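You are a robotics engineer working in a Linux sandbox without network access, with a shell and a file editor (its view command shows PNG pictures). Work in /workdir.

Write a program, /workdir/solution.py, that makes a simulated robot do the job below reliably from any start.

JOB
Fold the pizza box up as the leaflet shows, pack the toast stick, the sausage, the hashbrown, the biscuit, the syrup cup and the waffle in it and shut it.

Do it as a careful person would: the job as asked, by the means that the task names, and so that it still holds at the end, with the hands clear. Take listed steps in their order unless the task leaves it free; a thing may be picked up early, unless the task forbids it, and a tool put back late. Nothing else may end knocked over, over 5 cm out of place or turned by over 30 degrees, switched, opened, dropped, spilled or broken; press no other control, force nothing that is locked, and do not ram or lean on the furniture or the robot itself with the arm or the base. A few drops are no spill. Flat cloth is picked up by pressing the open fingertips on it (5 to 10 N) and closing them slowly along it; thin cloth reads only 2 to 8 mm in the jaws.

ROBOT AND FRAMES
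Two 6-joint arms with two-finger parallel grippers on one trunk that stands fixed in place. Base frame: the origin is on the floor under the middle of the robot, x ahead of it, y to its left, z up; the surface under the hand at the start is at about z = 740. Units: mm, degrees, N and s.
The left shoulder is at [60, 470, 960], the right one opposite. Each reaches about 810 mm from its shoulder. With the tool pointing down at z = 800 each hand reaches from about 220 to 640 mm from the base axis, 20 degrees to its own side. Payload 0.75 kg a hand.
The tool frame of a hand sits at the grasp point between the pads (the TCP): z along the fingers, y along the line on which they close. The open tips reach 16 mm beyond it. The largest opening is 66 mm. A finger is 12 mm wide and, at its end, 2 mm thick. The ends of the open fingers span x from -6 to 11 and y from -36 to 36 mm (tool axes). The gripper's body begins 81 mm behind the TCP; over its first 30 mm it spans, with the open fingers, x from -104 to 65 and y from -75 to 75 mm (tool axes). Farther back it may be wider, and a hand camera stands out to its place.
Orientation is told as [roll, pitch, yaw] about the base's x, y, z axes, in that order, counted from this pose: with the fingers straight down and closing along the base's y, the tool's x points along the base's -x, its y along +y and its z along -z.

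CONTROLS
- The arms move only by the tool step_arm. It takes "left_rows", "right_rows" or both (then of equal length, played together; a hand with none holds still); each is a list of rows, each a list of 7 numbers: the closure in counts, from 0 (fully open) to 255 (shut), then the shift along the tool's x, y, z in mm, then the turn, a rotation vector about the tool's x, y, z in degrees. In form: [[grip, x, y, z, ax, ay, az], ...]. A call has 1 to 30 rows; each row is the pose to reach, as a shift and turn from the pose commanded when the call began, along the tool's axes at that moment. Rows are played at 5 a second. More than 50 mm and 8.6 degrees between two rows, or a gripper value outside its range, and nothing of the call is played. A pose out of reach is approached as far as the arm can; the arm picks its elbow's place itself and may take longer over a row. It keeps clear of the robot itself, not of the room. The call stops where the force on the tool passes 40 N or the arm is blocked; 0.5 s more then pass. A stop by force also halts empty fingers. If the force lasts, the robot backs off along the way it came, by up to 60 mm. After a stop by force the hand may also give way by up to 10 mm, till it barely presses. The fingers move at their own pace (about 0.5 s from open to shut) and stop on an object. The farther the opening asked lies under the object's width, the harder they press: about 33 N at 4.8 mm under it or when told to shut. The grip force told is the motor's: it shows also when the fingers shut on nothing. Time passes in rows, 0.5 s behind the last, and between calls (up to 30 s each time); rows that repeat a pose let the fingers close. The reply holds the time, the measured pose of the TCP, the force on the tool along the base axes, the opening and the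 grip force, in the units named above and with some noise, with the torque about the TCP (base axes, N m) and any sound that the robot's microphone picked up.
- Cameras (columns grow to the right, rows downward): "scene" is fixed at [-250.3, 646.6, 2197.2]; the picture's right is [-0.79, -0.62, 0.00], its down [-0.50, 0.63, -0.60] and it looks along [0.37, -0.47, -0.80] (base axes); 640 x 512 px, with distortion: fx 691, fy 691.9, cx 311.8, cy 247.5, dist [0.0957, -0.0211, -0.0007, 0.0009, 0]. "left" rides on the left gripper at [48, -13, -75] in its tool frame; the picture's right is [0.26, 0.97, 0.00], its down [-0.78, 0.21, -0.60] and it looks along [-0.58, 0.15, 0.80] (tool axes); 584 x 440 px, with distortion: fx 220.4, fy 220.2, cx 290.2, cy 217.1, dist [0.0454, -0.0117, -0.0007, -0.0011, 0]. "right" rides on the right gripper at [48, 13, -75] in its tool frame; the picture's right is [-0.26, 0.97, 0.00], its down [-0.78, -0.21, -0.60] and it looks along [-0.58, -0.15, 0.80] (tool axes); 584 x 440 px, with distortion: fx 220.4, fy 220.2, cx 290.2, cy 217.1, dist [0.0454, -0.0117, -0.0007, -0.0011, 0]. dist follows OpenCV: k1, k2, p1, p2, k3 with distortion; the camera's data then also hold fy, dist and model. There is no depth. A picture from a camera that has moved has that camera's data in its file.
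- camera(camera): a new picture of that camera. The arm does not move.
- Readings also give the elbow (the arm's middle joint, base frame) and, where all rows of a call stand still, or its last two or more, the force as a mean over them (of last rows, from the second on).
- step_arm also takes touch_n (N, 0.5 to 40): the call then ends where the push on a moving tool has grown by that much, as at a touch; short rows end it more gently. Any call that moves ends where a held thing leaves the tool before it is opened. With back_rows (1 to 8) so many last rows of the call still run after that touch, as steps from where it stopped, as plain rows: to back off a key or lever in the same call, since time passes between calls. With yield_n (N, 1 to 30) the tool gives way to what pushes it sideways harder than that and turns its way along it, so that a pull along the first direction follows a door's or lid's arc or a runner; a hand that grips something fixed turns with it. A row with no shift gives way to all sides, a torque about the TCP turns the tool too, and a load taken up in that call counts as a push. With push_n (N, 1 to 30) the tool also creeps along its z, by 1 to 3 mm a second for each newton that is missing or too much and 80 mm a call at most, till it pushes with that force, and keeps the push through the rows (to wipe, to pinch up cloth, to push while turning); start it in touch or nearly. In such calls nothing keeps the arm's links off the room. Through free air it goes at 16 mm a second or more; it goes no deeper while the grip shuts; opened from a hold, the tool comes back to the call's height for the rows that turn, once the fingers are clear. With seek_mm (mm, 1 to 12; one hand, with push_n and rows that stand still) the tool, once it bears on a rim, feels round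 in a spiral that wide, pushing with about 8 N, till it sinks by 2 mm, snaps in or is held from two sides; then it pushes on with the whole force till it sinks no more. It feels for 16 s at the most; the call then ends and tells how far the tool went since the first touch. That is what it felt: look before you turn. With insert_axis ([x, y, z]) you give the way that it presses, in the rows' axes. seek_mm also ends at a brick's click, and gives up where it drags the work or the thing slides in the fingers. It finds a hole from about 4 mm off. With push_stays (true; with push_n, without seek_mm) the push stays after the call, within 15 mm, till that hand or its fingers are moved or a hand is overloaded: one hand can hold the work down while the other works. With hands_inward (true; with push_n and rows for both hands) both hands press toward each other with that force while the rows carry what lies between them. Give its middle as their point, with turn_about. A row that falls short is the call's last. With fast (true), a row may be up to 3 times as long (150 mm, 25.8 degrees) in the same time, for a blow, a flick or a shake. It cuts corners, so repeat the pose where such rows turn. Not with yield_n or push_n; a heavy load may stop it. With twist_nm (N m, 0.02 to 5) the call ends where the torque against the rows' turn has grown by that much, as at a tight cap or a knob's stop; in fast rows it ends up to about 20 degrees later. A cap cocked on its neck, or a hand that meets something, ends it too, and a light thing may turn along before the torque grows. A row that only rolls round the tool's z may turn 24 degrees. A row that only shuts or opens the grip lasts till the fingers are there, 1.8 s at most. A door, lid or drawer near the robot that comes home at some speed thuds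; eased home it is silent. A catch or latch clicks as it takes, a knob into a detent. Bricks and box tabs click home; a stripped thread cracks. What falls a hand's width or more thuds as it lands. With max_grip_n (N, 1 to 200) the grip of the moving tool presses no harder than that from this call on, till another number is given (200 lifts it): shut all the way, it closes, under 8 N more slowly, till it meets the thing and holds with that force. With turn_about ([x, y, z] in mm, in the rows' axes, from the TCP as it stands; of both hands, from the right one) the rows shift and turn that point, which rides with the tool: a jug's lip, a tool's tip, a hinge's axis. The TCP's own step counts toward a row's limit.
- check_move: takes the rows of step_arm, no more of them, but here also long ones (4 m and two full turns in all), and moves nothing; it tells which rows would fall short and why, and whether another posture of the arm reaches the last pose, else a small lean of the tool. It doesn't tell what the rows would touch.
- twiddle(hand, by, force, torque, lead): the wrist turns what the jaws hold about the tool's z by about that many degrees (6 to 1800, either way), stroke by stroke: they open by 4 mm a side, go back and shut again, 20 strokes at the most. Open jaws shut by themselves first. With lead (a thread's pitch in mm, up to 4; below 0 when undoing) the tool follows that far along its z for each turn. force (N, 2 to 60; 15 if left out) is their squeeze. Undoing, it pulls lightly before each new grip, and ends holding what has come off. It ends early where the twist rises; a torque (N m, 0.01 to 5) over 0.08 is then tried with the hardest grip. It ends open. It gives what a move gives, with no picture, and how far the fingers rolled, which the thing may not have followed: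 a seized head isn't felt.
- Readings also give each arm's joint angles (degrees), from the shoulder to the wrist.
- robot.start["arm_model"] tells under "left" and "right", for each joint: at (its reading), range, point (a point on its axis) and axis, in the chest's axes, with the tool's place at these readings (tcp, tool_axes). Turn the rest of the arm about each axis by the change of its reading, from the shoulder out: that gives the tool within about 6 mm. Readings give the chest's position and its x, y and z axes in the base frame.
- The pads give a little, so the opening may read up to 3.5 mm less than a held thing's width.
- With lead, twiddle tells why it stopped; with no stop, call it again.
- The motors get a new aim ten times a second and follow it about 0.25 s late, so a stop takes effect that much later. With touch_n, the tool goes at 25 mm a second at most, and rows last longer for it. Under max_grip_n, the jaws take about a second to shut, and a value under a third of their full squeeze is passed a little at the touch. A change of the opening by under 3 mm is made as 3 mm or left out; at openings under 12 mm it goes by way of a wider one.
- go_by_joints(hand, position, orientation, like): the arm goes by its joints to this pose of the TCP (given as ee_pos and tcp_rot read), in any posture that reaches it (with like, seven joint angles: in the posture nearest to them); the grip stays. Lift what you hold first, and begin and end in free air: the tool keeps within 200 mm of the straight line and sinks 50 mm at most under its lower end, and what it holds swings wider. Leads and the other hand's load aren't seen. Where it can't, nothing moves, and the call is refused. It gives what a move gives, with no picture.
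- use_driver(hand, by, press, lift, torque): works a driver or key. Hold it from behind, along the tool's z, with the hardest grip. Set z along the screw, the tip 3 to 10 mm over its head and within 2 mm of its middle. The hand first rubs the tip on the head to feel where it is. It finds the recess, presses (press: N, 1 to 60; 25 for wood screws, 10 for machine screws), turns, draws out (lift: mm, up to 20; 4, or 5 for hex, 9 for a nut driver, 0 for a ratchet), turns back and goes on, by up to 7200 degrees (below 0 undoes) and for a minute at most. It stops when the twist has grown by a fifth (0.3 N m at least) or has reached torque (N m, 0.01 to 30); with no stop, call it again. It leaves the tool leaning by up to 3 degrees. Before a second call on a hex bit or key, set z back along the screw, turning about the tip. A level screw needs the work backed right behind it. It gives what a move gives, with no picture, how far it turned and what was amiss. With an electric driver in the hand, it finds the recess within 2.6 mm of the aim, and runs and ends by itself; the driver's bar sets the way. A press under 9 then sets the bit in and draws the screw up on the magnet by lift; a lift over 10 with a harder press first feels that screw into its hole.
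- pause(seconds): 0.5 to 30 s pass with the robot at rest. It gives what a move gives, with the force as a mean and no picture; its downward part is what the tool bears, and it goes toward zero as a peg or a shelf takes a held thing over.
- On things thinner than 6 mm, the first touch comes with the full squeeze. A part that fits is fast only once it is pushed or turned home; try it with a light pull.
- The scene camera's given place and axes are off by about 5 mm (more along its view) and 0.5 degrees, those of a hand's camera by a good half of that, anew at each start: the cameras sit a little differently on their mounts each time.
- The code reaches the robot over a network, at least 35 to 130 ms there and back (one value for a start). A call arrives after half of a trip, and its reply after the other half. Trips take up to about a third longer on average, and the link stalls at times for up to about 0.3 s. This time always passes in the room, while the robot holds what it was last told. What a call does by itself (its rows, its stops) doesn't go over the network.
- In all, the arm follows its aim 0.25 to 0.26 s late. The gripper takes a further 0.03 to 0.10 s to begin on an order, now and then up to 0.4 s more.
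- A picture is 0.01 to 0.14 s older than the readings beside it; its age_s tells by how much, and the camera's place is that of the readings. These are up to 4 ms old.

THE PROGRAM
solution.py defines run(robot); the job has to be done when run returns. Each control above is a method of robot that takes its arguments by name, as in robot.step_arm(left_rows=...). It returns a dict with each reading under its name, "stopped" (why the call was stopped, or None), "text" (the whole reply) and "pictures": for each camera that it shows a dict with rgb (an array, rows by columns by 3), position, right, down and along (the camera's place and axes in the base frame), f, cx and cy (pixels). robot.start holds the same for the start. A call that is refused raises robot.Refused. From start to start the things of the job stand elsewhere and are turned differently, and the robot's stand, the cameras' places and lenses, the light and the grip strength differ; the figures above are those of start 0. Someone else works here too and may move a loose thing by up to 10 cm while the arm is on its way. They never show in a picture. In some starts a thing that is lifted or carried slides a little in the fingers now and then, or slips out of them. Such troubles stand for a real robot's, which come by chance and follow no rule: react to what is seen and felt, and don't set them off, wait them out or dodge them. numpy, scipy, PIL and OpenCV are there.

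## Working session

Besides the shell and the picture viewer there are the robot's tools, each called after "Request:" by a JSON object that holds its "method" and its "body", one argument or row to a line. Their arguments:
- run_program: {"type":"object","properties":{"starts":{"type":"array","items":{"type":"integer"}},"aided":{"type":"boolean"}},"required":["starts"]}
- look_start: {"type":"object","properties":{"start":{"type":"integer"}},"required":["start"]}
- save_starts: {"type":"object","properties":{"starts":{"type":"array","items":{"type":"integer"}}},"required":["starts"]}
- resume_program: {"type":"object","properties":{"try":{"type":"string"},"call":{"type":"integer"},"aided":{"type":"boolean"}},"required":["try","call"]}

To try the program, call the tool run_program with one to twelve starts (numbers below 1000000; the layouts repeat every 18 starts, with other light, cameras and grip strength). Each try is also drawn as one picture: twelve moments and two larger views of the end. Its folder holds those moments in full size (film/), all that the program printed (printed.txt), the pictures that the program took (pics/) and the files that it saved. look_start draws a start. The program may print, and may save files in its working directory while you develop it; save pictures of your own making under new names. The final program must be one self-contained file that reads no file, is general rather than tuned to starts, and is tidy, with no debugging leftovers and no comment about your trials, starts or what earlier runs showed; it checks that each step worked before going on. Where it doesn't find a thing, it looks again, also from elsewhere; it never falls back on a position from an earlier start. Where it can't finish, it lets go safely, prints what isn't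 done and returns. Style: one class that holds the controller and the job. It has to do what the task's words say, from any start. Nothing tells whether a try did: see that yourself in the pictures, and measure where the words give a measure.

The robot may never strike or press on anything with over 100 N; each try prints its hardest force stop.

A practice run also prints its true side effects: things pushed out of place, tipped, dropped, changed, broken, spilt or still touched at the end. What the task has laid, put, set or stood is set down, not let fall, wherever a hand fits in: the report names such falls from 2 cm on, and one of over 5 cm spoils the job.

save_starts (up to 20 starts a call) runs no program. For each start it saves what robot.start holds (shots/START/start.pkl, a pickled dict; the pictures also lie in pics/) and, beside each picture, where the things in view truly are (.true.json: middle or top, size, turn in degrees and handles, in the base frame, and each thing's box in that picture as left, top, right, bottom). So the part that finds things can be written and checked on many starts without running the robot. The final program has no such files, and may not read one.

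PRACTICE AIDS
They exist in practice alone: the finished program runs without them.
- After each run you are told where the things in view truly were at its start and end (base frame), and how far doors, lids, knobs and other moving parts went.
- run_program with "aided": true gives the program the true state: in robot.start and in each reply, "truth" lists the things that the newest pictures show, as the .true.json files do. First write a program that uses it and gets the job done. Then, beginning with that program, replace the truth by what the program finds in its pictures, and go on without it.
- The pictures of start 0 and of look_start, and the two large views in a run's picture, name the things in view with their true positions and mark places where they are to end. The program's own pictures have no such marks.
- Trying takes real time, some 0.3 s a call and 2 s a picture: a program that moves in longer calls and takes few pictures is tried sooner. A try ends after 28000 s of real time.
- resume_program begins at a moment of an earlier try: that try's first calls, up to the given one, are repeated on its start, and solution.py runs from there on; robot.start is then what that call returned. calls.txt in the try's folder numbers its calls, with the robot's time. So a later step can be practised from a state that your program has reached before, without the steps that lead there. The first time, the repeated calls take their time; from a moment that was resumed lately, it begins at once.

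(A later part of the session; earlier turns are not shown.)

```bash
cd /workdir; for d in runs/076_start*; do grep -n 'force on the tool passed' $d/log.txt | grep NOTE | grep -v left | while IFS=: read n rest; do echo "== ${d#runs/076_start} $(echo $rest | sed -E "s/NOTE.*in (row [0-9]+).*limit at ([0-9]+).*/\1 \2N/")"; head -$((n-1)) $d/log.txt | grep -v NOTE | tail -2 | sed -E 's/ +/ /g; s/\[ /[/g; s/^\[([0-9]+) [0-9]+s\]/\1/; s/ (tip|err) \[[^]]*\]//g; s/ (NBE|FBE|NFE|FFE)=[^ ]+//g' | cut -c1-125; done; done
```

```text
== 198 [196 480s] row 4 41N
192 table 0.56 card 2.52 w 66.0 gf 0.1 F [0.3 -0.9 13.3] box (376, -482, 742, 18, 0) inner=7 near=86 far=74
194 pinch 63.5 inset 8.6 w 61.5 gf 12.4 F [0.2 3. 21.5] box (376, -481, 742, 18, 0) top=1 inner=7 near=86 far=74
== 198 [220 528s] row 2 43N
218 rolled 46 50.9 inset 8.4 w 42.2 gf 4.5 F [2.2 5.3 12.7] box (359, -512, 742, 12, 0) top=8 inner=66 near=86 far=74
219 pinch 41.2 inset 8.6 w 42.2 gf 5.5 F [-0.8 6.7 27.4] box (359, -512, 742, 12, 0) top=3 inner=71 near=86 far=74
== 200 [108 246s] row 13 40N
104 look right 145/0 d [-2.2 -0.5 0.1]
104 place [0. 0. 0.] 0 0 now 0 room 22
== 200 [150 364s] row 13 40N
145 MARK far_back_ear call 145
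145 place [0. 0. 0.] 8 8 now 8 room 25
== 200 [199 482s] row 4 40N
195 table 0.36 card 2.46 w 65.5 gf 0.0 F [2.6 0.9 12. ] box (403, -464, 742, 30, 0) near=88 inner=7 far=75
197 pinch 62.0 inset 8.1 w 61.2 gf 11.3 F [2.1 3.7 21.9] box (402, -463, 742, 30, 0) near=88 inner=7 far=75
== 203 [213 485s] row 2 46N
211 pinch 62.1 inset 10.2 w 60.1 gf 9.2 F [0.5 1.4 17.5] box (424, -448, 742, 14, 0) inner=16 top=1 near=87 far=75
212 rolled 46 53.8 inset -0.5 w 43.4 gf 0.2 F [0.9 6.3 34.2] box (424, -450, 741, 14, 0) inner=43 front=8 top=13 near=92 far=
== 204 [69 134s] row 16 40N
66 table 2.15 card 2.44 w 65.0 gf 0.1 F [0.1 0.8 15.9] box (425, -237, 741, -39, 0) 
68 pinch 61.7 inset 7.9 w 61.0 gf 11.7 F [-1.8 2.2 25.7] box (425, -237, 741, -39, 0) 
== 205 [85 174s] row 7 40N
82 table 3.18 card -0.11 w 65.8 gf 0.0 F [1. -0.4 8. ] box (391, -260, 741, 9, 0) 
84 pinch 61.8 inset 7.8 w 60.3 gf 9.6 F [0.3 -0.7 25.6] box (391, -260, 741, 9, 0) 
== 206 [116 272s] row 13 40N
112 look right 153/0 d [-0.1 -4.8 -0.3]
112 place [0. 0. 0.] 0 0 now 0 room 7
== 209 [184 443s] row 1 45N
181 pinch 61.5 inset 7.0 w 61.0 gf 12.0 F [2.4 4.3 25.7] box (524, -412, 742, 3, 0) near=88 top=1 far=73
183 rolled 46 57.4 inset -3.2 w 45.9 gf 0.0 F [4.4 5.9 31.5] box (520, -416, 741, 2, 0) near=92 top=1 inner=4 far=73
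== 211 [24 45s] row 3 40N
20 table -0.21 card 2.39 w 65.5 gf 0.0 F [-0.7 -2.5 18.6] box (503, -320, 741, -25, 0) 
22 pinch 62.4 inset 8.4 w 61.4 gf 11.3 F [-1.4 -0.5 20. ] box (503, -320, 741, -25, 0) 
== 211 [545 1230s] row 16 40N
542 table -0.17 card 2.60 w 66.0 gf 0.0 F [0.8 0.2 11.9] box (576, -307, 742, -60, 0) flap=1 NW=94 far=89
544 pinch 59.4 inset 14.3 w 60.5 gf 11.4 F [3.3 0.2 23.5] box (576, -308, 742, -60, 0) flap=1 NW=94 far=89
== 214 [34 66s] row 16 40N
31 table 0.19 card 2.66 w 66.1 gf 0.1 F [0.7 1.8 12.4] box (416, -184, 741, -35, 0) 
33 pinch 62.6 inset 8.7 w 62.6 gf 12.6 F [-2.7 2.9 24.4] box (416, -183, 741, -35, 0) 
== 214 [81 175s] row 14 40N
78 table 0.24 card 2.59 w 65.5 gf 0.1 F [1.8 1.1 11.4] box (421, -189, 741, -35, 0) near=83
80 pinch 61.7 inset 8.3 w 60.6 gf 13.1 F [2.4 1.2 25.4] box (421, -189, 741, -35, 0) near=83
```

```bash
cd /workdir; wc -l src/*.py; cat mk.sh; ls exp | tail -20; cat exp/full.py
```

```text
   328 src/a_head.py
   260 src/b_motion.py
   321 src/c_vision.py
   157 src/c_wplace.py
   273 src/d_fold.py
   317 src/e_walls.py
   288 src/f_food.py
   100 src/x_job.py
   159 src/z_dev.py
  2203 total
#!/bin/bash
# usage: mk.sh experiment.py [resume mark files...]
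cd /workdir
e=$1; shift
R="["; for m in "$@"; do R="$R'/workdir/$m',"; done; R="$R]"
{ cat src/[a-x]_*.py; echo; echo "RESUME = $R"; cat src/z_dev.py; echo; cat exp/common.py; echo; cat exp/$e; } > solution.py
python3 -m py_compile solution.py
for m in "$@"; do python3 -c "
import pickle;print('$m: resume at call',pickle.load(open('$m','rb'))['calls'])"; done
date
e14.py
e15.py
e16.py
e17.py
e18.py
e19.py
e2.py
e20.py
e21.py
e22.py
e23.py
e24.py
e3.py
e4.py
e5.py
e6.py
e7.py
e8.py
e9.py
full.py
def experiment(j):
    j.run()
```

```bash
cd /workdir; cat src/a_head.py src/b_motion.py
```

```text
"""Folds a flat pizza box blank, packs six foods into it and shuts it.

Units are mm, degrees and N. A hand's pose is that of its tip: the middle of the line
between the two fingertips. The box frame lies on the table under the middle of the box's
floor, with y toward the front wall, x toward the far side wall and z up.
"""
import re
from collections import namedtuple
from contextlib import suppress
from functools import partial
from itertools import product

import cv2
import numpy as np
from scipy.ndimage import map_coordinates
from scipy.spatial.transform import Rotation

X, Y, Z = np.eye(3)
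HANDS = ("left", "right")
TABLE = 740.0

# The arms.
SHOULDER = {"left": np.array([60.0, 470.0, 960.0]), "right": np.array([60.0, -470.0, 960.0])}
MIRROR = {"left": np.array([-1, 1, 1, -1, 1, -1]), "right": np.ones(6)}
UPPER_ARM, FOREARM, HAND_LENGTH = np.array([60.0, 0.0, 300.0]), 300.0, 199.7
JOINT_LOW = np.array([-172, -100, 24, -172, -102, -172])
JOINT_HIGH = np.array([172, 67, 174, 172, 122, 172])
STIFFNESS = np.array([1.4, 5.0, 5.3, 1.4, 2.5, 0.25])  # N m per degree
TIP = np.array([3.0, 0.0, 16.0])
DOWN = np.diag([-1.0, 1.0, -1.0])
OPEN = 66.0
TIP_THICKNESS, TIP_WIDTH = 2.3, 10.0
PIN = 15.0  # the force that pins the card to the table
HULL = np.array([(0, 40, -117, 38), (0, -40, -117, 38), (45, 0, -112, 30), (-80, 0, -115, 26), (0, 0, -50, 25),
                 (0, 0, -170, 45), (0, 0, -220, 50)])  # balls that cover a hand: middle from the tip, radius
STEEPEST = 46.0  # how far the hand leans with a fingertip on the table

PARKED = {"left": np.array([290.0, 470.0, 1000.0]), "right": np.array([190.0, -700.0, 1060.0])}
BEAM = 200.0  # no part of a hand may come nearer to the robot's frame than this x

# The map of the table.
MAP_CORNER, MAP_SIZE, MAP_STEP = np.array([0.0, -1100.0]), (1000, 1800), 5.0

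# The blank: for each panel its parent, a point and the axis of its crease, and its outline.
CARD = 3.0
CARD_COLOUR = np.array([1.07, 1.0, 0.95])
PALE, WARM = 0.39, 0.5  # the log of red over blue is under the one on card and over the other on wood


def mirrored(half):
    return half + [(-x, y) for x, y in half[::-1]]


def blank_panels():
    panels = {
        "floor": (None, (0, 0), X, mirrored([(96.5, 101.5), (96.5, -101.5)])),
        "front": ("floor", (0, 101.5), X, mirrored([(97.8, 154.6), (97.8, 101.5)])),
        "top": ("front", (0, 154.6), X, mirrored([(92.5, 161.4), (96.5, 154.6)])),
        "inner": ("top", (0, 161.4), X, mirrored(
            [(36, 211.5), (37.5, 214.3), (68.5, 214.3), (70, 211.5), (92.5, 211.5), (92.5, 161.4)])),
        "back": ("floor", (0, -101.5), -X, mirrored([(96.5, -101.5), (96.5, -157.2)])),
        "lid": ("back", (0, -157.2), -X, mirrored([(92, -157.2), (92, -346)])),
        "flap": ("lid", (0, -346), -X, mirrored([(87, -346), (75, -391)])),
    }
    for name, s in (("far", 1), ("near", -1)):
        parts = {
            name: ("floor", (96.5, 0), -s * Y, [(96.5, 98), (149.7, 98), (149.7, -98), (96.5, -98)]),
            name + " front ear": (name, (0, 98), X, [
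                (99.7, 98), (99.7, 157), (138, 157), (148, 137.5), (148, 98)]),
            name + " back ear": (name, (0, -98), -X, [
                (148, -98), (148, -140), (138, -160.3), (99.7, -160.3), (99.7, -98)]),
            name + " wing": ("lid", (92, 0), -s * Y, [
                (92, -162), (104, -166), (120, -181.5), (136, -208), (136, -323), (92, -340.5)]),
        }
        for part, (parent, (x, y), axis, outline) in parts.items():
            panels[part] = (parent, (s * x, y), axis, [(s * a, b) for a, b in outline][::s])
    return panels


PANELS = blank_panels()
SIDES = {"near": -1, "far": 1}
CREASES = [name for name in PANELS if name != "floor"]
SLOTS = [[(s * 35, 97.6), (s * 35, 92), (s * 71, 92), (s * 71, 97.6)][::s] for s in (1, -1)]

FLAT = 8.0  # a panel under this angle has no gap for a fingertip
HOLD = 15.0  # how long a crease is held bent so that it sets
# Panels that are stood up: length, wanted angle, least angle, and how far they are bent over for that.
STANDING = {"near": (53.2, 84, 76, 156), "far": (53.2, 84, 76, 156), "wing": (44, 96, 88, 163),
            "flap": (45, 60, 52, 108), "inner": (53.5, 75, 62, 150)}

# The board and the foods: size, radius of the corners, colour beside the table's wood, grain, and how much
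# white light they may mirror.
Thing = namedtuple("Thing", "size corner tint grain glares")
THINGS = {
    "board": Thing((190, 300, 12), 0, (0.01, -0.15, -0.68), 0.03, (0, 0.12, 0.3)),
    "toast stick": Thing((99, 27, 20), 3, (-0.02, 0.3, 0.32), 0.09, (0,)),
    "sausage": Thing((85, 20, 20), 9, (0.23, -0.03, -0.5), 0.07, (0, 0.1)),
    "hashbrown": Thing((80, 48, 17), 14, (0.01, 0.33, 0.27), 0.04, (0,)),
    "biscuit": Thing((51, 51, 24), 25.5, (-0.12, -0.03, 0.46), 0.03, (0,)),
    "syrup cup": Thing((46, 46, 22), 23, (0.25, 1.0, 0.0), 0.06, (0, 0.2, 0.6)),
    "waffle": Thing((55, 55, 17), 2, (0.03, 0.25, 0.0), 0.14, (0,)),
}
VIVID = np.array([0.24, 0.5, 9])  # stronger tints than these count alike
# Where the foods go in the box, lengthwise along its y. This leaves room for the fingers, the wings and the flap.
PACKING = {"toast stick": (-52, -41), "sausage": (-12, -49), "hashbrown": (43, -51),
           "biscuit": (-53, 53), "syrup cup": (-6, 23), "waffle": (51, 40)}
CARRY = TABLE + 74  # the fingertips' height at which a food passes over the walls

# Where each quantity sits in the estimator's state.
JOINTS = {"left": slice(0, 6), "right": slice(6, 12)}
MOUNT = {"left": slice(12, 15), "right": slice(15, 18)}
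SCENE, BOX, WOBBLE = slice(18, 24), slice(24, 27), slice(27, 33)
FOLD = {name: 33 + i for i, name in enumerate(CREASES)}
STATE_SIZE = 33 + len(CREASES)
LID = [FOLD["back"], FOLD["lid"]]
LID_POSES = [(0, 0), (30, 30), (52, 38), (75, 45), (88, 62), (88, 91)]  # the back wall's and the lid's folds, from flat to shut


Crease = namedtuple("Crease", "origin out sense tilt lean")
Fit = namedtuple("Fit", "state covariance right wrong")  # with the numbers of edge points that fit and that lie on wood
Transfer = namedtuple("Transfer", "cost name hand take put goal")  # take and put are grips: yaw, lean and roll


class Failed(Exception):
    """A step of the job could not be done."""


def vec(*values):
    return np.array(values, float)


def unit(v):
    return v / (np.linalg.norm(v, axis=-1, keepdims=True) + 1e-12)


def turn(rotvec):
    """The rotation matrix of a rotation vector in degrees."""
    return cv2.Rodrigues(np.radians(np.asarray(rotvec, float)))[0]


def turn_of(matrix):
    return Rotation.from_matrix(matrix).as_rotvec(degrees=True)


def from_rpy(rpy):
    return Rotation.from_euler("xyz", rpy, degrees=True).as_matrix() @ DOWN


def to_rpy(matrix):
    return Rotation.from_matrix(matrix @ DOWN).as_euler("xyz", degrees=True)


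def wrap(angle, period=360.0):
    return (angle + period / 2) % period - period / 2


def excess(value):
    return np.maximum(value, 0)


def lasting(angle, held=0.0):
    """The angle to which a crease springs back once it was bent that far for so many seconds."""
    return (0.66 - 0.1 * np.exp(-held / 8)) * (angle - 13.4)


def links(hand, q):
    """The elbow, the wrist, the tip, the tool's axes and the six joint axes."""
    q = q * MIRROR[hand]
    base = turn(Z * q[0])
    fore = base @ turn(Y * (q[1] + q[2]))
    rolled = fore @ turn(Z * q[3])
    tool = rolled @ turn(Y * q[4]) @ turn(Z * q[5])
    elbow = SHOULDER[hand] + base @ turn(Y * q[1]) @ UPPER_ARM
    wrist = elbow + fore[:, 2] * FOREARM
    axes = np.array([Z, base[:, 1], base[:, 1], fore[:, 2], rolled[:, 1], tool[:, 2]])
    return elbow, wrist, wrist + tool @ (TIP + Z * HAND_LENGTH), tool, axes * MIRROR[hand][:, None]


def forward(hand, q):
    return links(hand, q)[2:4]


def hull(tip, tool):
    return tip + HULL[:, :3] @ tool.T


def arm_balls(hand, q, width):
    """Balls that cover the fingers, the hand and the forearm: their middles and radii."""
    elbow, wrist, tip, tool, _ = links(hand, q)
    fingers = [(0, s * (width + thickness) / 2, -depth, max(thickness / 2, 4.5))
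               for depth, thickness in ((4, 4), (13, 7.5), (24, 12), (37, 17), (52, 23), (70, 26)) for s in (1, -1)]
    balls = np.vstack([fingers, HULL[HULL[:, 2] < -80]])
    return (np.vstack([tip + balls[:, :3] @ tool.T, np.linspace(wrist, elbow, 6)[1:]]),
            np.r_[balls[:, 3], np.full(5, 45)])


def outline_distance(places, size, corner):
    """How far places lie outside a rectangle with round corners about the origin; below zero inside it."""
    beyond = np.abs(places[..., :2]) - np.asarray(size)[..., :2] / 2 + np.asarray(corner)[..., None]
    return np.linalg.norm(excess(beyond), axis=-1) + np.minimum(beyond.max(-1), 0) - corner


def clearance(middles, radii, solids):
    """The least gap between some balls and some slabs: (axes, middles, sizes, corner radii)."""
    axes, places, sizes, corners = solids
    local = np.einsum("bsi,sij->bsj", middles[:, None] - places, axes)
    aside, above = outline_distance(local, sizes, corners), np.abs(local[..., 2]) - sizes[:, 2] / 2
    return ((np.hypot(excess(aside), excess(above)) + np.minimum(np.maximum(aside, above), 0)).min(1) - radii).min()


def symmetry(name):
    """The least turn after which a thing looks the same."""
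    (length, width, _), corner = THINGS[name][:2]
    return 180 if length != width else 90 if corner < width / 2 else 15


def inverse(hand, tip, tool, like=None):
    """Joint angles for a pose, the wrist's nearest to `like`; None beyond the arm's reach."""
    wrist = tip - tool @ (TIP + Z * HAND_LENGTH) - SHOULDER[hand]
    upper = np.linalg.norm(UPPER_ARM)
    cosine = (wrist @ wrist - upper ** 2 - FOREARM ** 2) / (2 * upper * FOREARM)
    if abs(cosine) > 1:
        return None
    bend = np.arccos(cosine)
    lean = (np.arctan2(np.hypot(*wrist[:2]), wrist[2])
            - np.arctan2(FOREARM * np.sin(bend), upper + FOREARM * cosine))
    crook = np.arctan2(UPPER_ARM[0], UPPER_ARM[2])
    arm = np.degrees([np.arctan2(wrist[1], wrist[0]), lean - crook, bend + crook])
    m = (turn(Z * arm[0]) @ turn(Y * (arm[1] + arm[2]))).T @ tool
    roll, pitch, spin = np.degrees([np.arctan2(m[1, 2], m[0, 2]), np.arccos(np.clip(m[2, 2], -1, 1)),
                                    np.arctan2(m[2, 1], -m[2, 0])])
    ways = [np.r_[arm, roll, pitch, spin] * MIRROR[hand],
            np.r_[arm, wrap(roll + 180), -pitch, wrap(spin + 180)] * MIRROR[hand]]
    if like is None:
        return min(ways, key=lambda q: abs(q[3]))
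    return min(ways, key=lambda q: np.abs(q - like)[3:].sum())


def pixels(picture, points):
    """Where points, given in the camera's axes, lie in its picture."""
    depth = np.maximum(points[..., 2], 1e-3)
    x, y = points[..., 0] / depth, points[..., 1] / depth
    r = np.minimum(x * x + y * y, 4)
    k1, k2, p1, p2, k3 = picture["dist"]
    gain = 1 + r * (k1 + r * (k2 + r * k3))
    return np.stack([picture["f"] * (x * gain + 2 * p1 * x * y + p2 * (r + 2 * x * x)) + picture["cx"],
                     picture["fy"] * (y * gain + p1 * (r + 2 * y * y) + 2 * p2 * x * y) + picture["cy"]], -1)


def in_view(points):
    return np.hypot(points[..., 0], points[..., 1]) < 1.9 * points[..., 2]


def camera_axes(picture):
    return np.array([picture["right"], picture["down"], picture["along"]], float).T


def tinted(rgb, gains):
    return np.uint8(np.clip(rgb * np.float32(gains) + 0.5, 0, 255))


def glazed(tint, wood, glare):
    """How a tint looks when that share of the wood's brightness is mirrored in it."""
    redness, yellowness, brightness = wood + tint
    light = excess(np.exp(brightness + vec(redness, 0, -yellowness)) - 8) ** 2.2 + glare * (np.exp(wood[2]) - 8) ** 2.2
    red, green, blue = np.log(light ** (1 / 2.2) + 8)
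    return vec(red - green, green - blue, green) - wood


def sample(image, where):
    return map_coordinates(image, [where[..., 1], where[..., 0]], order=1, mode="nearest")


def depth_map(mask):
    """How far inside a mask of the table each place lies; below zero outside it."""
    inner, outer = (cv2.distanceTransform(np.uint8(m), cv2.DIST_L2, 5) for m in (mask, ~mask))
    return (inner - outer) * MAP_STEP


def on_map(image, places):
    return sample(image, ((places[..., :2] - MAP_CORNER) / MAP_STEP)[..., ::-1])


def family(name):
    """A panel and all that hang on it."""
    return [name] + [other for child in CREASES if PANELS[child][0] == name for other in family(child)]


def panel_poses(state):
    """For each panel, the rotation and shift from the flat blank to the base frame."""
    x, y, yaw = state[BOX]
    poses = {"floor": (turn(Z * yaw), vec(x, y, TABLE))}
    for name in CREASES:
        parent, (px, py), axis, _ = PANELS[name]
        rotation, shift = poses[parent]
        pivot = vec(px, py, CARD / 2)
        folded = rotation @ turn(axis * state[FOLD[name]])
        poses[name] = (folded, shift + rotation @ pivot - folded @ pivot)
    return poses


def box_edges():
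    """Points along the panels' edges: panel, place, direction, outward normal, and the fold that must be
    bent for a crease to show as an edge (-1 for a cut edge)."""
    names, places, ways, folds = [], [], [], []
    outlines = [(name, PANELS[name][3]) for name in PANELS] + [("floor", slot) for slot in SLOTS]
    for name, outline in outlines:
        for a, b in zip(outline, outline[1:] + outline[:1]):
            a, b = vec(*a, 0), vec(*b, 0)
            length = np.linalg.norm(b - a)
            if length < 9:
                continue
            way = (b - a) / length
            for s in np.linspace(3, length - 3, int(length / 5) + 1):
                beyond = a + way * s + np.cross(Z, way) * 1.0
                joined = [key for key, other in PANELS.items() if key != name
                          and cv2.pointPolygonTest(np.float32(other[3]), tuple(beyond[:2]), False) >= 0]
                if not joined or name in ("front", "top", "lid", *SIDES) and "ear" not in joined[0]:
                    names.append(name)
                    places.append(a + way * s)
                    ways.append(way)
                    folds.append(FOLD[name if joined[0] == PANELS[name][0] else joined[0]] if joined else -1)
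    return np.array(names), np.array(places), np.array(ways), np.cross(Z, ways), np.array(folds)


EDGE_PANEL, EDGE_PLACE, EDGE_WAY, EDGE_OUT, EDGE_FOLD = box_edges()


class PizzaBoxJob:
    """The arms' controller, the estimator of arms and box, and the job."""

    def __init__(self, robot):
        self.robot = robot
        self.reading = robot.start
        self.state = np.zeros(STATE_SIZE)
        spread = np.full(STATE_SIZE, 1e-3)
        for hand in HANDS:
            spread[JOINTS[hand]] = [0.7, 0.6, 0.6, 2.2, 2.2, 2.5]
            spread[MOUNT[hand]] = 0.35
        spread[SCENE] = [6, 6, 8, 0.5, 0.5, 0.5]
        self.covariance = np.diag(spread ** 2)
        self.camera_shift = {hand: np.zeros(3) for hand in HANDS}
        self.command = {}
        self.aim = {}
        self.trend = {hand: np.zeros(6) for hand in HANDS}
        self.trim = {hand: np.zeros(6) for hand in HANDS}
        self.effort = {hand: np.zeros(6) for hand in HANDS}
        self.width = {hand: OPEN for hand in HANDS}
        self.force = {hand: np.zeros(3) for hand in HANDS}
        self.load = {hand: np.zeros(3) for hand in HANDS}
        self.squeeze = 200.0
        self.carrying = False
        self.clicks = 0
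        self.room = self.support = None
        self.gains = {}  # for each camera, its white balance
        self.wood = {}  # for each camera, the colour of the table
        self.things = {}  # for the board and each food: x, y, the height it lies at, and its turn

    # ------------------------------------------------------------------ the arms

    def call(self, control, **arguments):
        reply = getattr(self.robot, control)(**arguments)
        if "left_ee_pos" in reply:
            self.reading = reply
        self.clicks += reply["text"].count("click")
        return reply

    def read_pose(self, hand):
        tool = from_rpy(self.reading[hand + "_tcp_rot"])
        return vec(*self.reading[hand + "_ee_pos"]) + tool @ TIP, tool

    def read_joints(self, hand):
        rough = np.delete(vec(*self.reading[hand + "_joint angles"]), 2)
        fine = inverse(hand, *self.read_pose(hand), like=rough)
        return rough if fine is None else fine

    def joints(self, hand):
        """The true joint angles, as far as they are known."""
        return self.read_joints(hand) + self.state[JOINTS[hand]]

    def pose(self, hand):
        return forward(hand, self.joints(hand))

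    def leeway(self, hand, q):
        """How far each joint is from its limits; below zero for a pose that is out of reach."""
        if q is None:
            return -np.ones(6)
        read = q - self.state[JOINTS[hand]]
        return np.minimum(read - JOINT_LOW, JOINT_HIGH - read)

    def reaches(self, hand, tip, tool, margin=4.0):
        return self.leeway(hand, inverse(hand, tip, tool)).min() > margin

    def order(self, hand, tip, tool):
        """Commands a pose outright; rows count from the commanded pose, which a stop leaves unknown for both hands."""
        self.command[hand] = tip, tool
        self.call("go_by_joints", hand=hand, position=list(map(float, tip - tool @ TIP)),
                  orientation=list(map(float, to_rpy(tool))))

    def anchor(self, hand):
        self.aim[hand], self.force[hand], self.effort[hand] = self.joints(hand), np.zeros(3), np.zeros(6)
        self.order(hand, *self.read_pose(hand))

    def motor_pose(self, hand, q, force, trend):
        """The pose to command so that the soft joints, moving with that trend, are at q and exert the force."""
        elbow, wrist, tip, _, axes = links(hand, q)
        reach = np.hypot(*(wrist - SHOULDER[hand])[:2])
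        sag = vec(0, 0.0024 * reach, 0.37, 0, 0, 0)
        friction = vec(0.15, 0.15 + 0.0014 * reach, 0.48, 0.2, 0.27, 0.17)
        pivots = np.array([SHOULDER[hand]] * 2 + [elbow] + [wrist] * 3)
        torque = np.cross(axes, tip - pivots) @ force / 1000
        lead = friction * trend - sag + torque / STIFFNESS + self.trim[hand] + self.effort[hand]
        return forward(hand, q - self.state[JOINTS[hand]] + lead)

    def play(self, tracks, trend=None):
        """Plays, for each hand, a list of (joint angles, opening, force), one entry a row.

        The lead that overcomes the joints' friction is taken back at the end: a joint that rests has none.
        """
        count = max(len(track) for track in tracks.values()) + 2
        poses = {}
        for hand, track in tracks.items():
            poses[hand] = []
            for k, (q, width, force) in enumerate(track + track[-1:] * (count - len(track))):
                if k < len(track):
                    self.trend[hand] = np.clip((q - self.aim[hand]) / 0.04, -1, 1) if trend is None else trend
                self.aim[hand], self.width[hand], self.force[hand] = q, width, force
                poses[hand].append((*self.motor_pose(hand, q, force, self.trend[hand] * (k <= len(track))), width))
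        rows = [{hand: poses[hand][i] for hand in tracks} for i in range(count)]
        while rows:
            batch, last = [], self.command
            while rows and len(batch) < 30:
                now = rows[0]
                parts = 1 + int(max(max(np.linalg.norm(now[h][0] - last[h][0]) / 47,
                                        np.linalg.norm(turn_of(last[h][1].T @ now[h][1])) / 8.4) for h in tracks))
                last = {h: (*self.between(last[h], now[h], 1 / parts), now[h][2]) for h in tracks}
                if any(np.linalg.norm(turn_of(self.command[h][1].T @ last[h][1])) > 150 for h in tracks):
                    break
                batch.append(last)
                rows = rows[parts == 1:]
            rows = batch[self.send(batch):] + rows

    def send(self, batch):
        """Sends one call's rows; tells how many of them were played."""
        arguments = {}
        for hand in batch[0]:
            tip, tool = self.command[hand]
            arguments[hand + "_rows"] = [
                [float(np.clip(255 * (1 - width / OPEN), 0, 255)),
                 *map(float, (p - r @ TIP - tip + tool @ TIP) @ tool), *map(float, turn_of(tool.T @ r))]
                for p, r, width in (row[hand] for row in batch)]
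        reply = self.call("step_arm", max_grip_n=self.squeeze, **arguments)
        stop, played = reply["stopped"] or "", len(batch)
        if "left the tool" in stop and not self.carrying:
            played = int(re.search(r"row (\d+)", stop).group(1))
        elif stop or "out of reach" in reply["text"]:
            for hand in HANDS:
                self.anchor(hand)
            raise Failed("the arm stopped short: " + (stop or "out of reach"))
        self.command.update({hand: pose[:2] for hand, pose in batch[played - 1].items()})
        if stop:
            for hand in HANDS:
                self.order(hand, *self.command[hand])
        return played

    @staticmethod
    def between(a, b, share):
        return a[0] + (b[0] - a[0]) * share, a[1] @ turn(turn_of(a[1].T @ b[1]) * share)

    def track(self, hand, waypoints, speed, start=None, least=1):
        """Rows along straight lines through waypoints: (tip, tool[, opening[, force]])."""
        q, width, force = start or (self.aim[hand], self.width[hand], self.force[hand])
        here = forward(hand, q)
        rows = []
        for tip, tool, *rest in waypoints:
            new_width = rest[0] if rest and rest[0] is not None else width
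            new_force = rest[1] if len(rest) > 1 else np.zeros(3)
            count = max(least, int(np.ceil(max(np.linalg.norm(tip - here[0]) / speed,
                                               np.linalg.norm(turn_of(here[1].T @ tool)) / 7.5))))
            for k in range(1, count + 1):
                q = inverse(hand, *self.between(here, (tip, tool), k / count), like=q)
                if self.leeway(hand, q).min() < 0:
                    raise Failed(f"the {hand} hand can't reach {np.round(tip)}")
                rows.append((q, width + (new_width - width) * k / count, force + (new_force - force) * k / count))
            here, width, force = (tip, tool), new_width, new_force
        return rows

    def move(self, hand, *waypoints, speed=35.0):
        self.play({hand: self.track(hand, waypoints, speed)})

    def settle(self, hand, tolerance=1.2, tries=4):
        """In free air, trims the command till the tip rests where it was aimed."""
        for _ in range(tries):
            if np.linalg.norm(self.pose(hand)[0] - forward(hand, self.aim[hand])[0]) < tolerance:
                break
            error = self.aim[hand] - self.joints(hand)
            away = np.abs(error) > [0.05, 0.07, 0.08, 0.2, 0.15, 0.3]
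            onward = away & (np.sign(error) * self.trend[hand] > 0.9)
            self.trim[hand] = np.clip(self.trim[hand] + error * np.where(onward, 0.9, 0.4 * away), -0.7, 0.7)
            self.play({hand: [(self.aim[hand], self.width[hand], self.force[hand])]}, np.sign(error) * away)

    def strive(self, hand):
        """Under a load, asks more of the joints that have given way; tells how far off the tip is."""
        limit = vec(3.5, 1.5, 1.2, 1.5, 1.0, 2.0)
        self.effort[hand] = np.clip(self.effort[hand] + 0.9 * (self.aim[hand] - self.joints(hand)), -limit, limit)
        return np.linalg.norm(self.pose(hand)[0] - forward(hand, self.aim[hand])[0])

    def grip(self, hand, width, rows=1):
        self.play({hand: [(self.aim[hand], width, self.force[hand])] * rows})

    def strain(self, hand, poses, alone=False):
        """How awkward a series of poses is for the arm: near its limits, with the wrist straight, or close to the
        robot's frame or the other hand, which is parked for work done alone."""
        q, cost, other = None, 0.0, HANDS[hand == "left"]
        other = hull(*((PARKED[other], DOWN) if alone else self.pose(other)))
        for tip, tool, *_ in poses:
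            q = inverse(hand, tip, tool, like=q)
            room = self.leeway(hand, q)
            if room.min() < 4:
                return np.inf
            balls = hull(tip, tool)
            gap = (np.linalg.norm(balls[:, None] - other, axis=2) - HULL[:, 3] - HULL[:, 3:]).min()
            cost = max(cost, excess(20 - room).sum() + 2 * excess(20 - abs(q[4])) + 2 * excess(20 - gap)
                       + excess(BEAM - (balls[:, 0] - HULL[:, 3]).min()))
        return cost + abs(inverse(hand, *poses[0][:2])[5] - self.aim[hand][5]) / 60

    def crossing(self, hand, start, goal, height, arch):
        """Joint angles from one posture to another, with the tip at least that high and in an arch above that."""
        way = [forward(hand, start + (goal - start) * k / 20) for k in range(21)]
        count = 1 + int(arch / 25 + 20 * max(
            max(np.linalg.norm(b[0] - a[0]) / 42, np.linalg.norm(turn_of(a[1].T @ b[1])) / 7.5) for a, b in zip(way, way[1:])))
        path = []
        for share in np.linspace(0, 1, count + 1)[1:-1]:
            q = start + (goal - start) * share
            _, wrist, place, axes, _ = links(hand, q)
            lift = excess(height - place[2]) + arch * np.sqrt(np.sin(np.pi * share))
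            radial = (wrist - SHOULDER[hand]) * [1, 1, 0]
            reach = np.sqrt(excess(max(np.linalg.norm(wrist - SHOULDER[hand]), 575) ** 2
                                   - (wrist[2] + lift - SHOULDER[hand][2]) ** 2))
            lifted = inverse(hand, place + Z * lift - unit(radial) * excess(np.linalg.norm(radial) - reach), axes, like=q)
            path.append(lifted if self.leeway(hand, lifted).min() > 0 else q)
        return path + [goal]

    def travel(self, hand, tip, tool, width=None, height=TABLE + 110):
        """Goes up to a height, over by the joints (in an arch where the lid is in the way) and straight down to a pose."""
        here, axes = forward(hand, self.aim[hand])
        self.effort[hand] = np.zeros(6)
        width = self.width[hand] if width is None else width
        rows = self.track(hand, [(here + Z * max(height - here[2], 0), axes)], 45) if here[2] < height - 5 else []
        start, opening = (rows[-1][0] if rows else self.aim[hand]), self.width[hand]
        above = tip + Z * max(height - tip[2], 0)
        goal = inverse(hand, above, tool)
        if self.leeway(hand, goal).min() < 0:
            raise Failed(f"the {hand} hand can't reach {np.round(tip)}")
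        lid = self.solids(family("lid"))
        path = max((self.crossing(hand, start, goal, min(height, above[2]), arch)
                    for arch in ((0, 70, 140, 210) if self.state[FOLD["back"]] > 15 else (0,))),
                   key=lambda path: round(min(25, *(clearance(*arm_balls(hand, q, OPEN), lid) for q in path)) / 4))
        rows += [(q, opening + (width - opening) * (k + 1) / len(path), np.zeros(3)) for k, q in enumerate(path)]
        self.play({hand: rows + self.track(hand, [(tip, tool, width)], 30, start=rows[-1])})

    def regulate(self, hand, force, most=9.0):
        """Trims what is asked of the joints toward that force on the world; tells how much push is missing."""
        miss = vec(*self.reading[hand + "_contact_force"]) + force
        miss[:2] -= np.clip(miss[:2], -1.5, 1.5)
        self.force[hand] = self.force[hand] + np.clip(miss * [0.5, 0.5, 0.8], -most, most)
        return -miss[2]

    def bear(self, hand, waypoints, force, speed=7.0, rows=14):
        """Goes through waypoints while the fingertips bear on the card, in the end with that force."""
        track = self.track(hand, waypoints, speed)
        rise = (force - self.load[hand]) / len(track)
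        for k in range(0, len(track), rows):
            part = track[k:k + rows]
            self.play({hand: [(q, width, self.force[hand] + rise * (i + 1)) for i, (q, width, _) in enumerate(part)]})
            self.load[hand] = self.load[hand] + rise * len(part)
            self.regulate(hand, self.load[hand], 4.0)

    def press(self, hand, pose, push):
        """Comes down to a pose and presses till the force is there."""
        self.load[hand] = -Z * push
        track = self.track(hand, [pose], 6)
        self.play({hand: track + [(*track[-1][:2], -Z * push * share) for share in (0, 0.5, 1)]})
        for _ in range(6):
            if abs(self.regulate(hand, -Z * push)) < 3.5:
                return
            self.grip(hand, self.width[hand])
        raise Failed(f"the {hand} hand finds nothing to press on")
```

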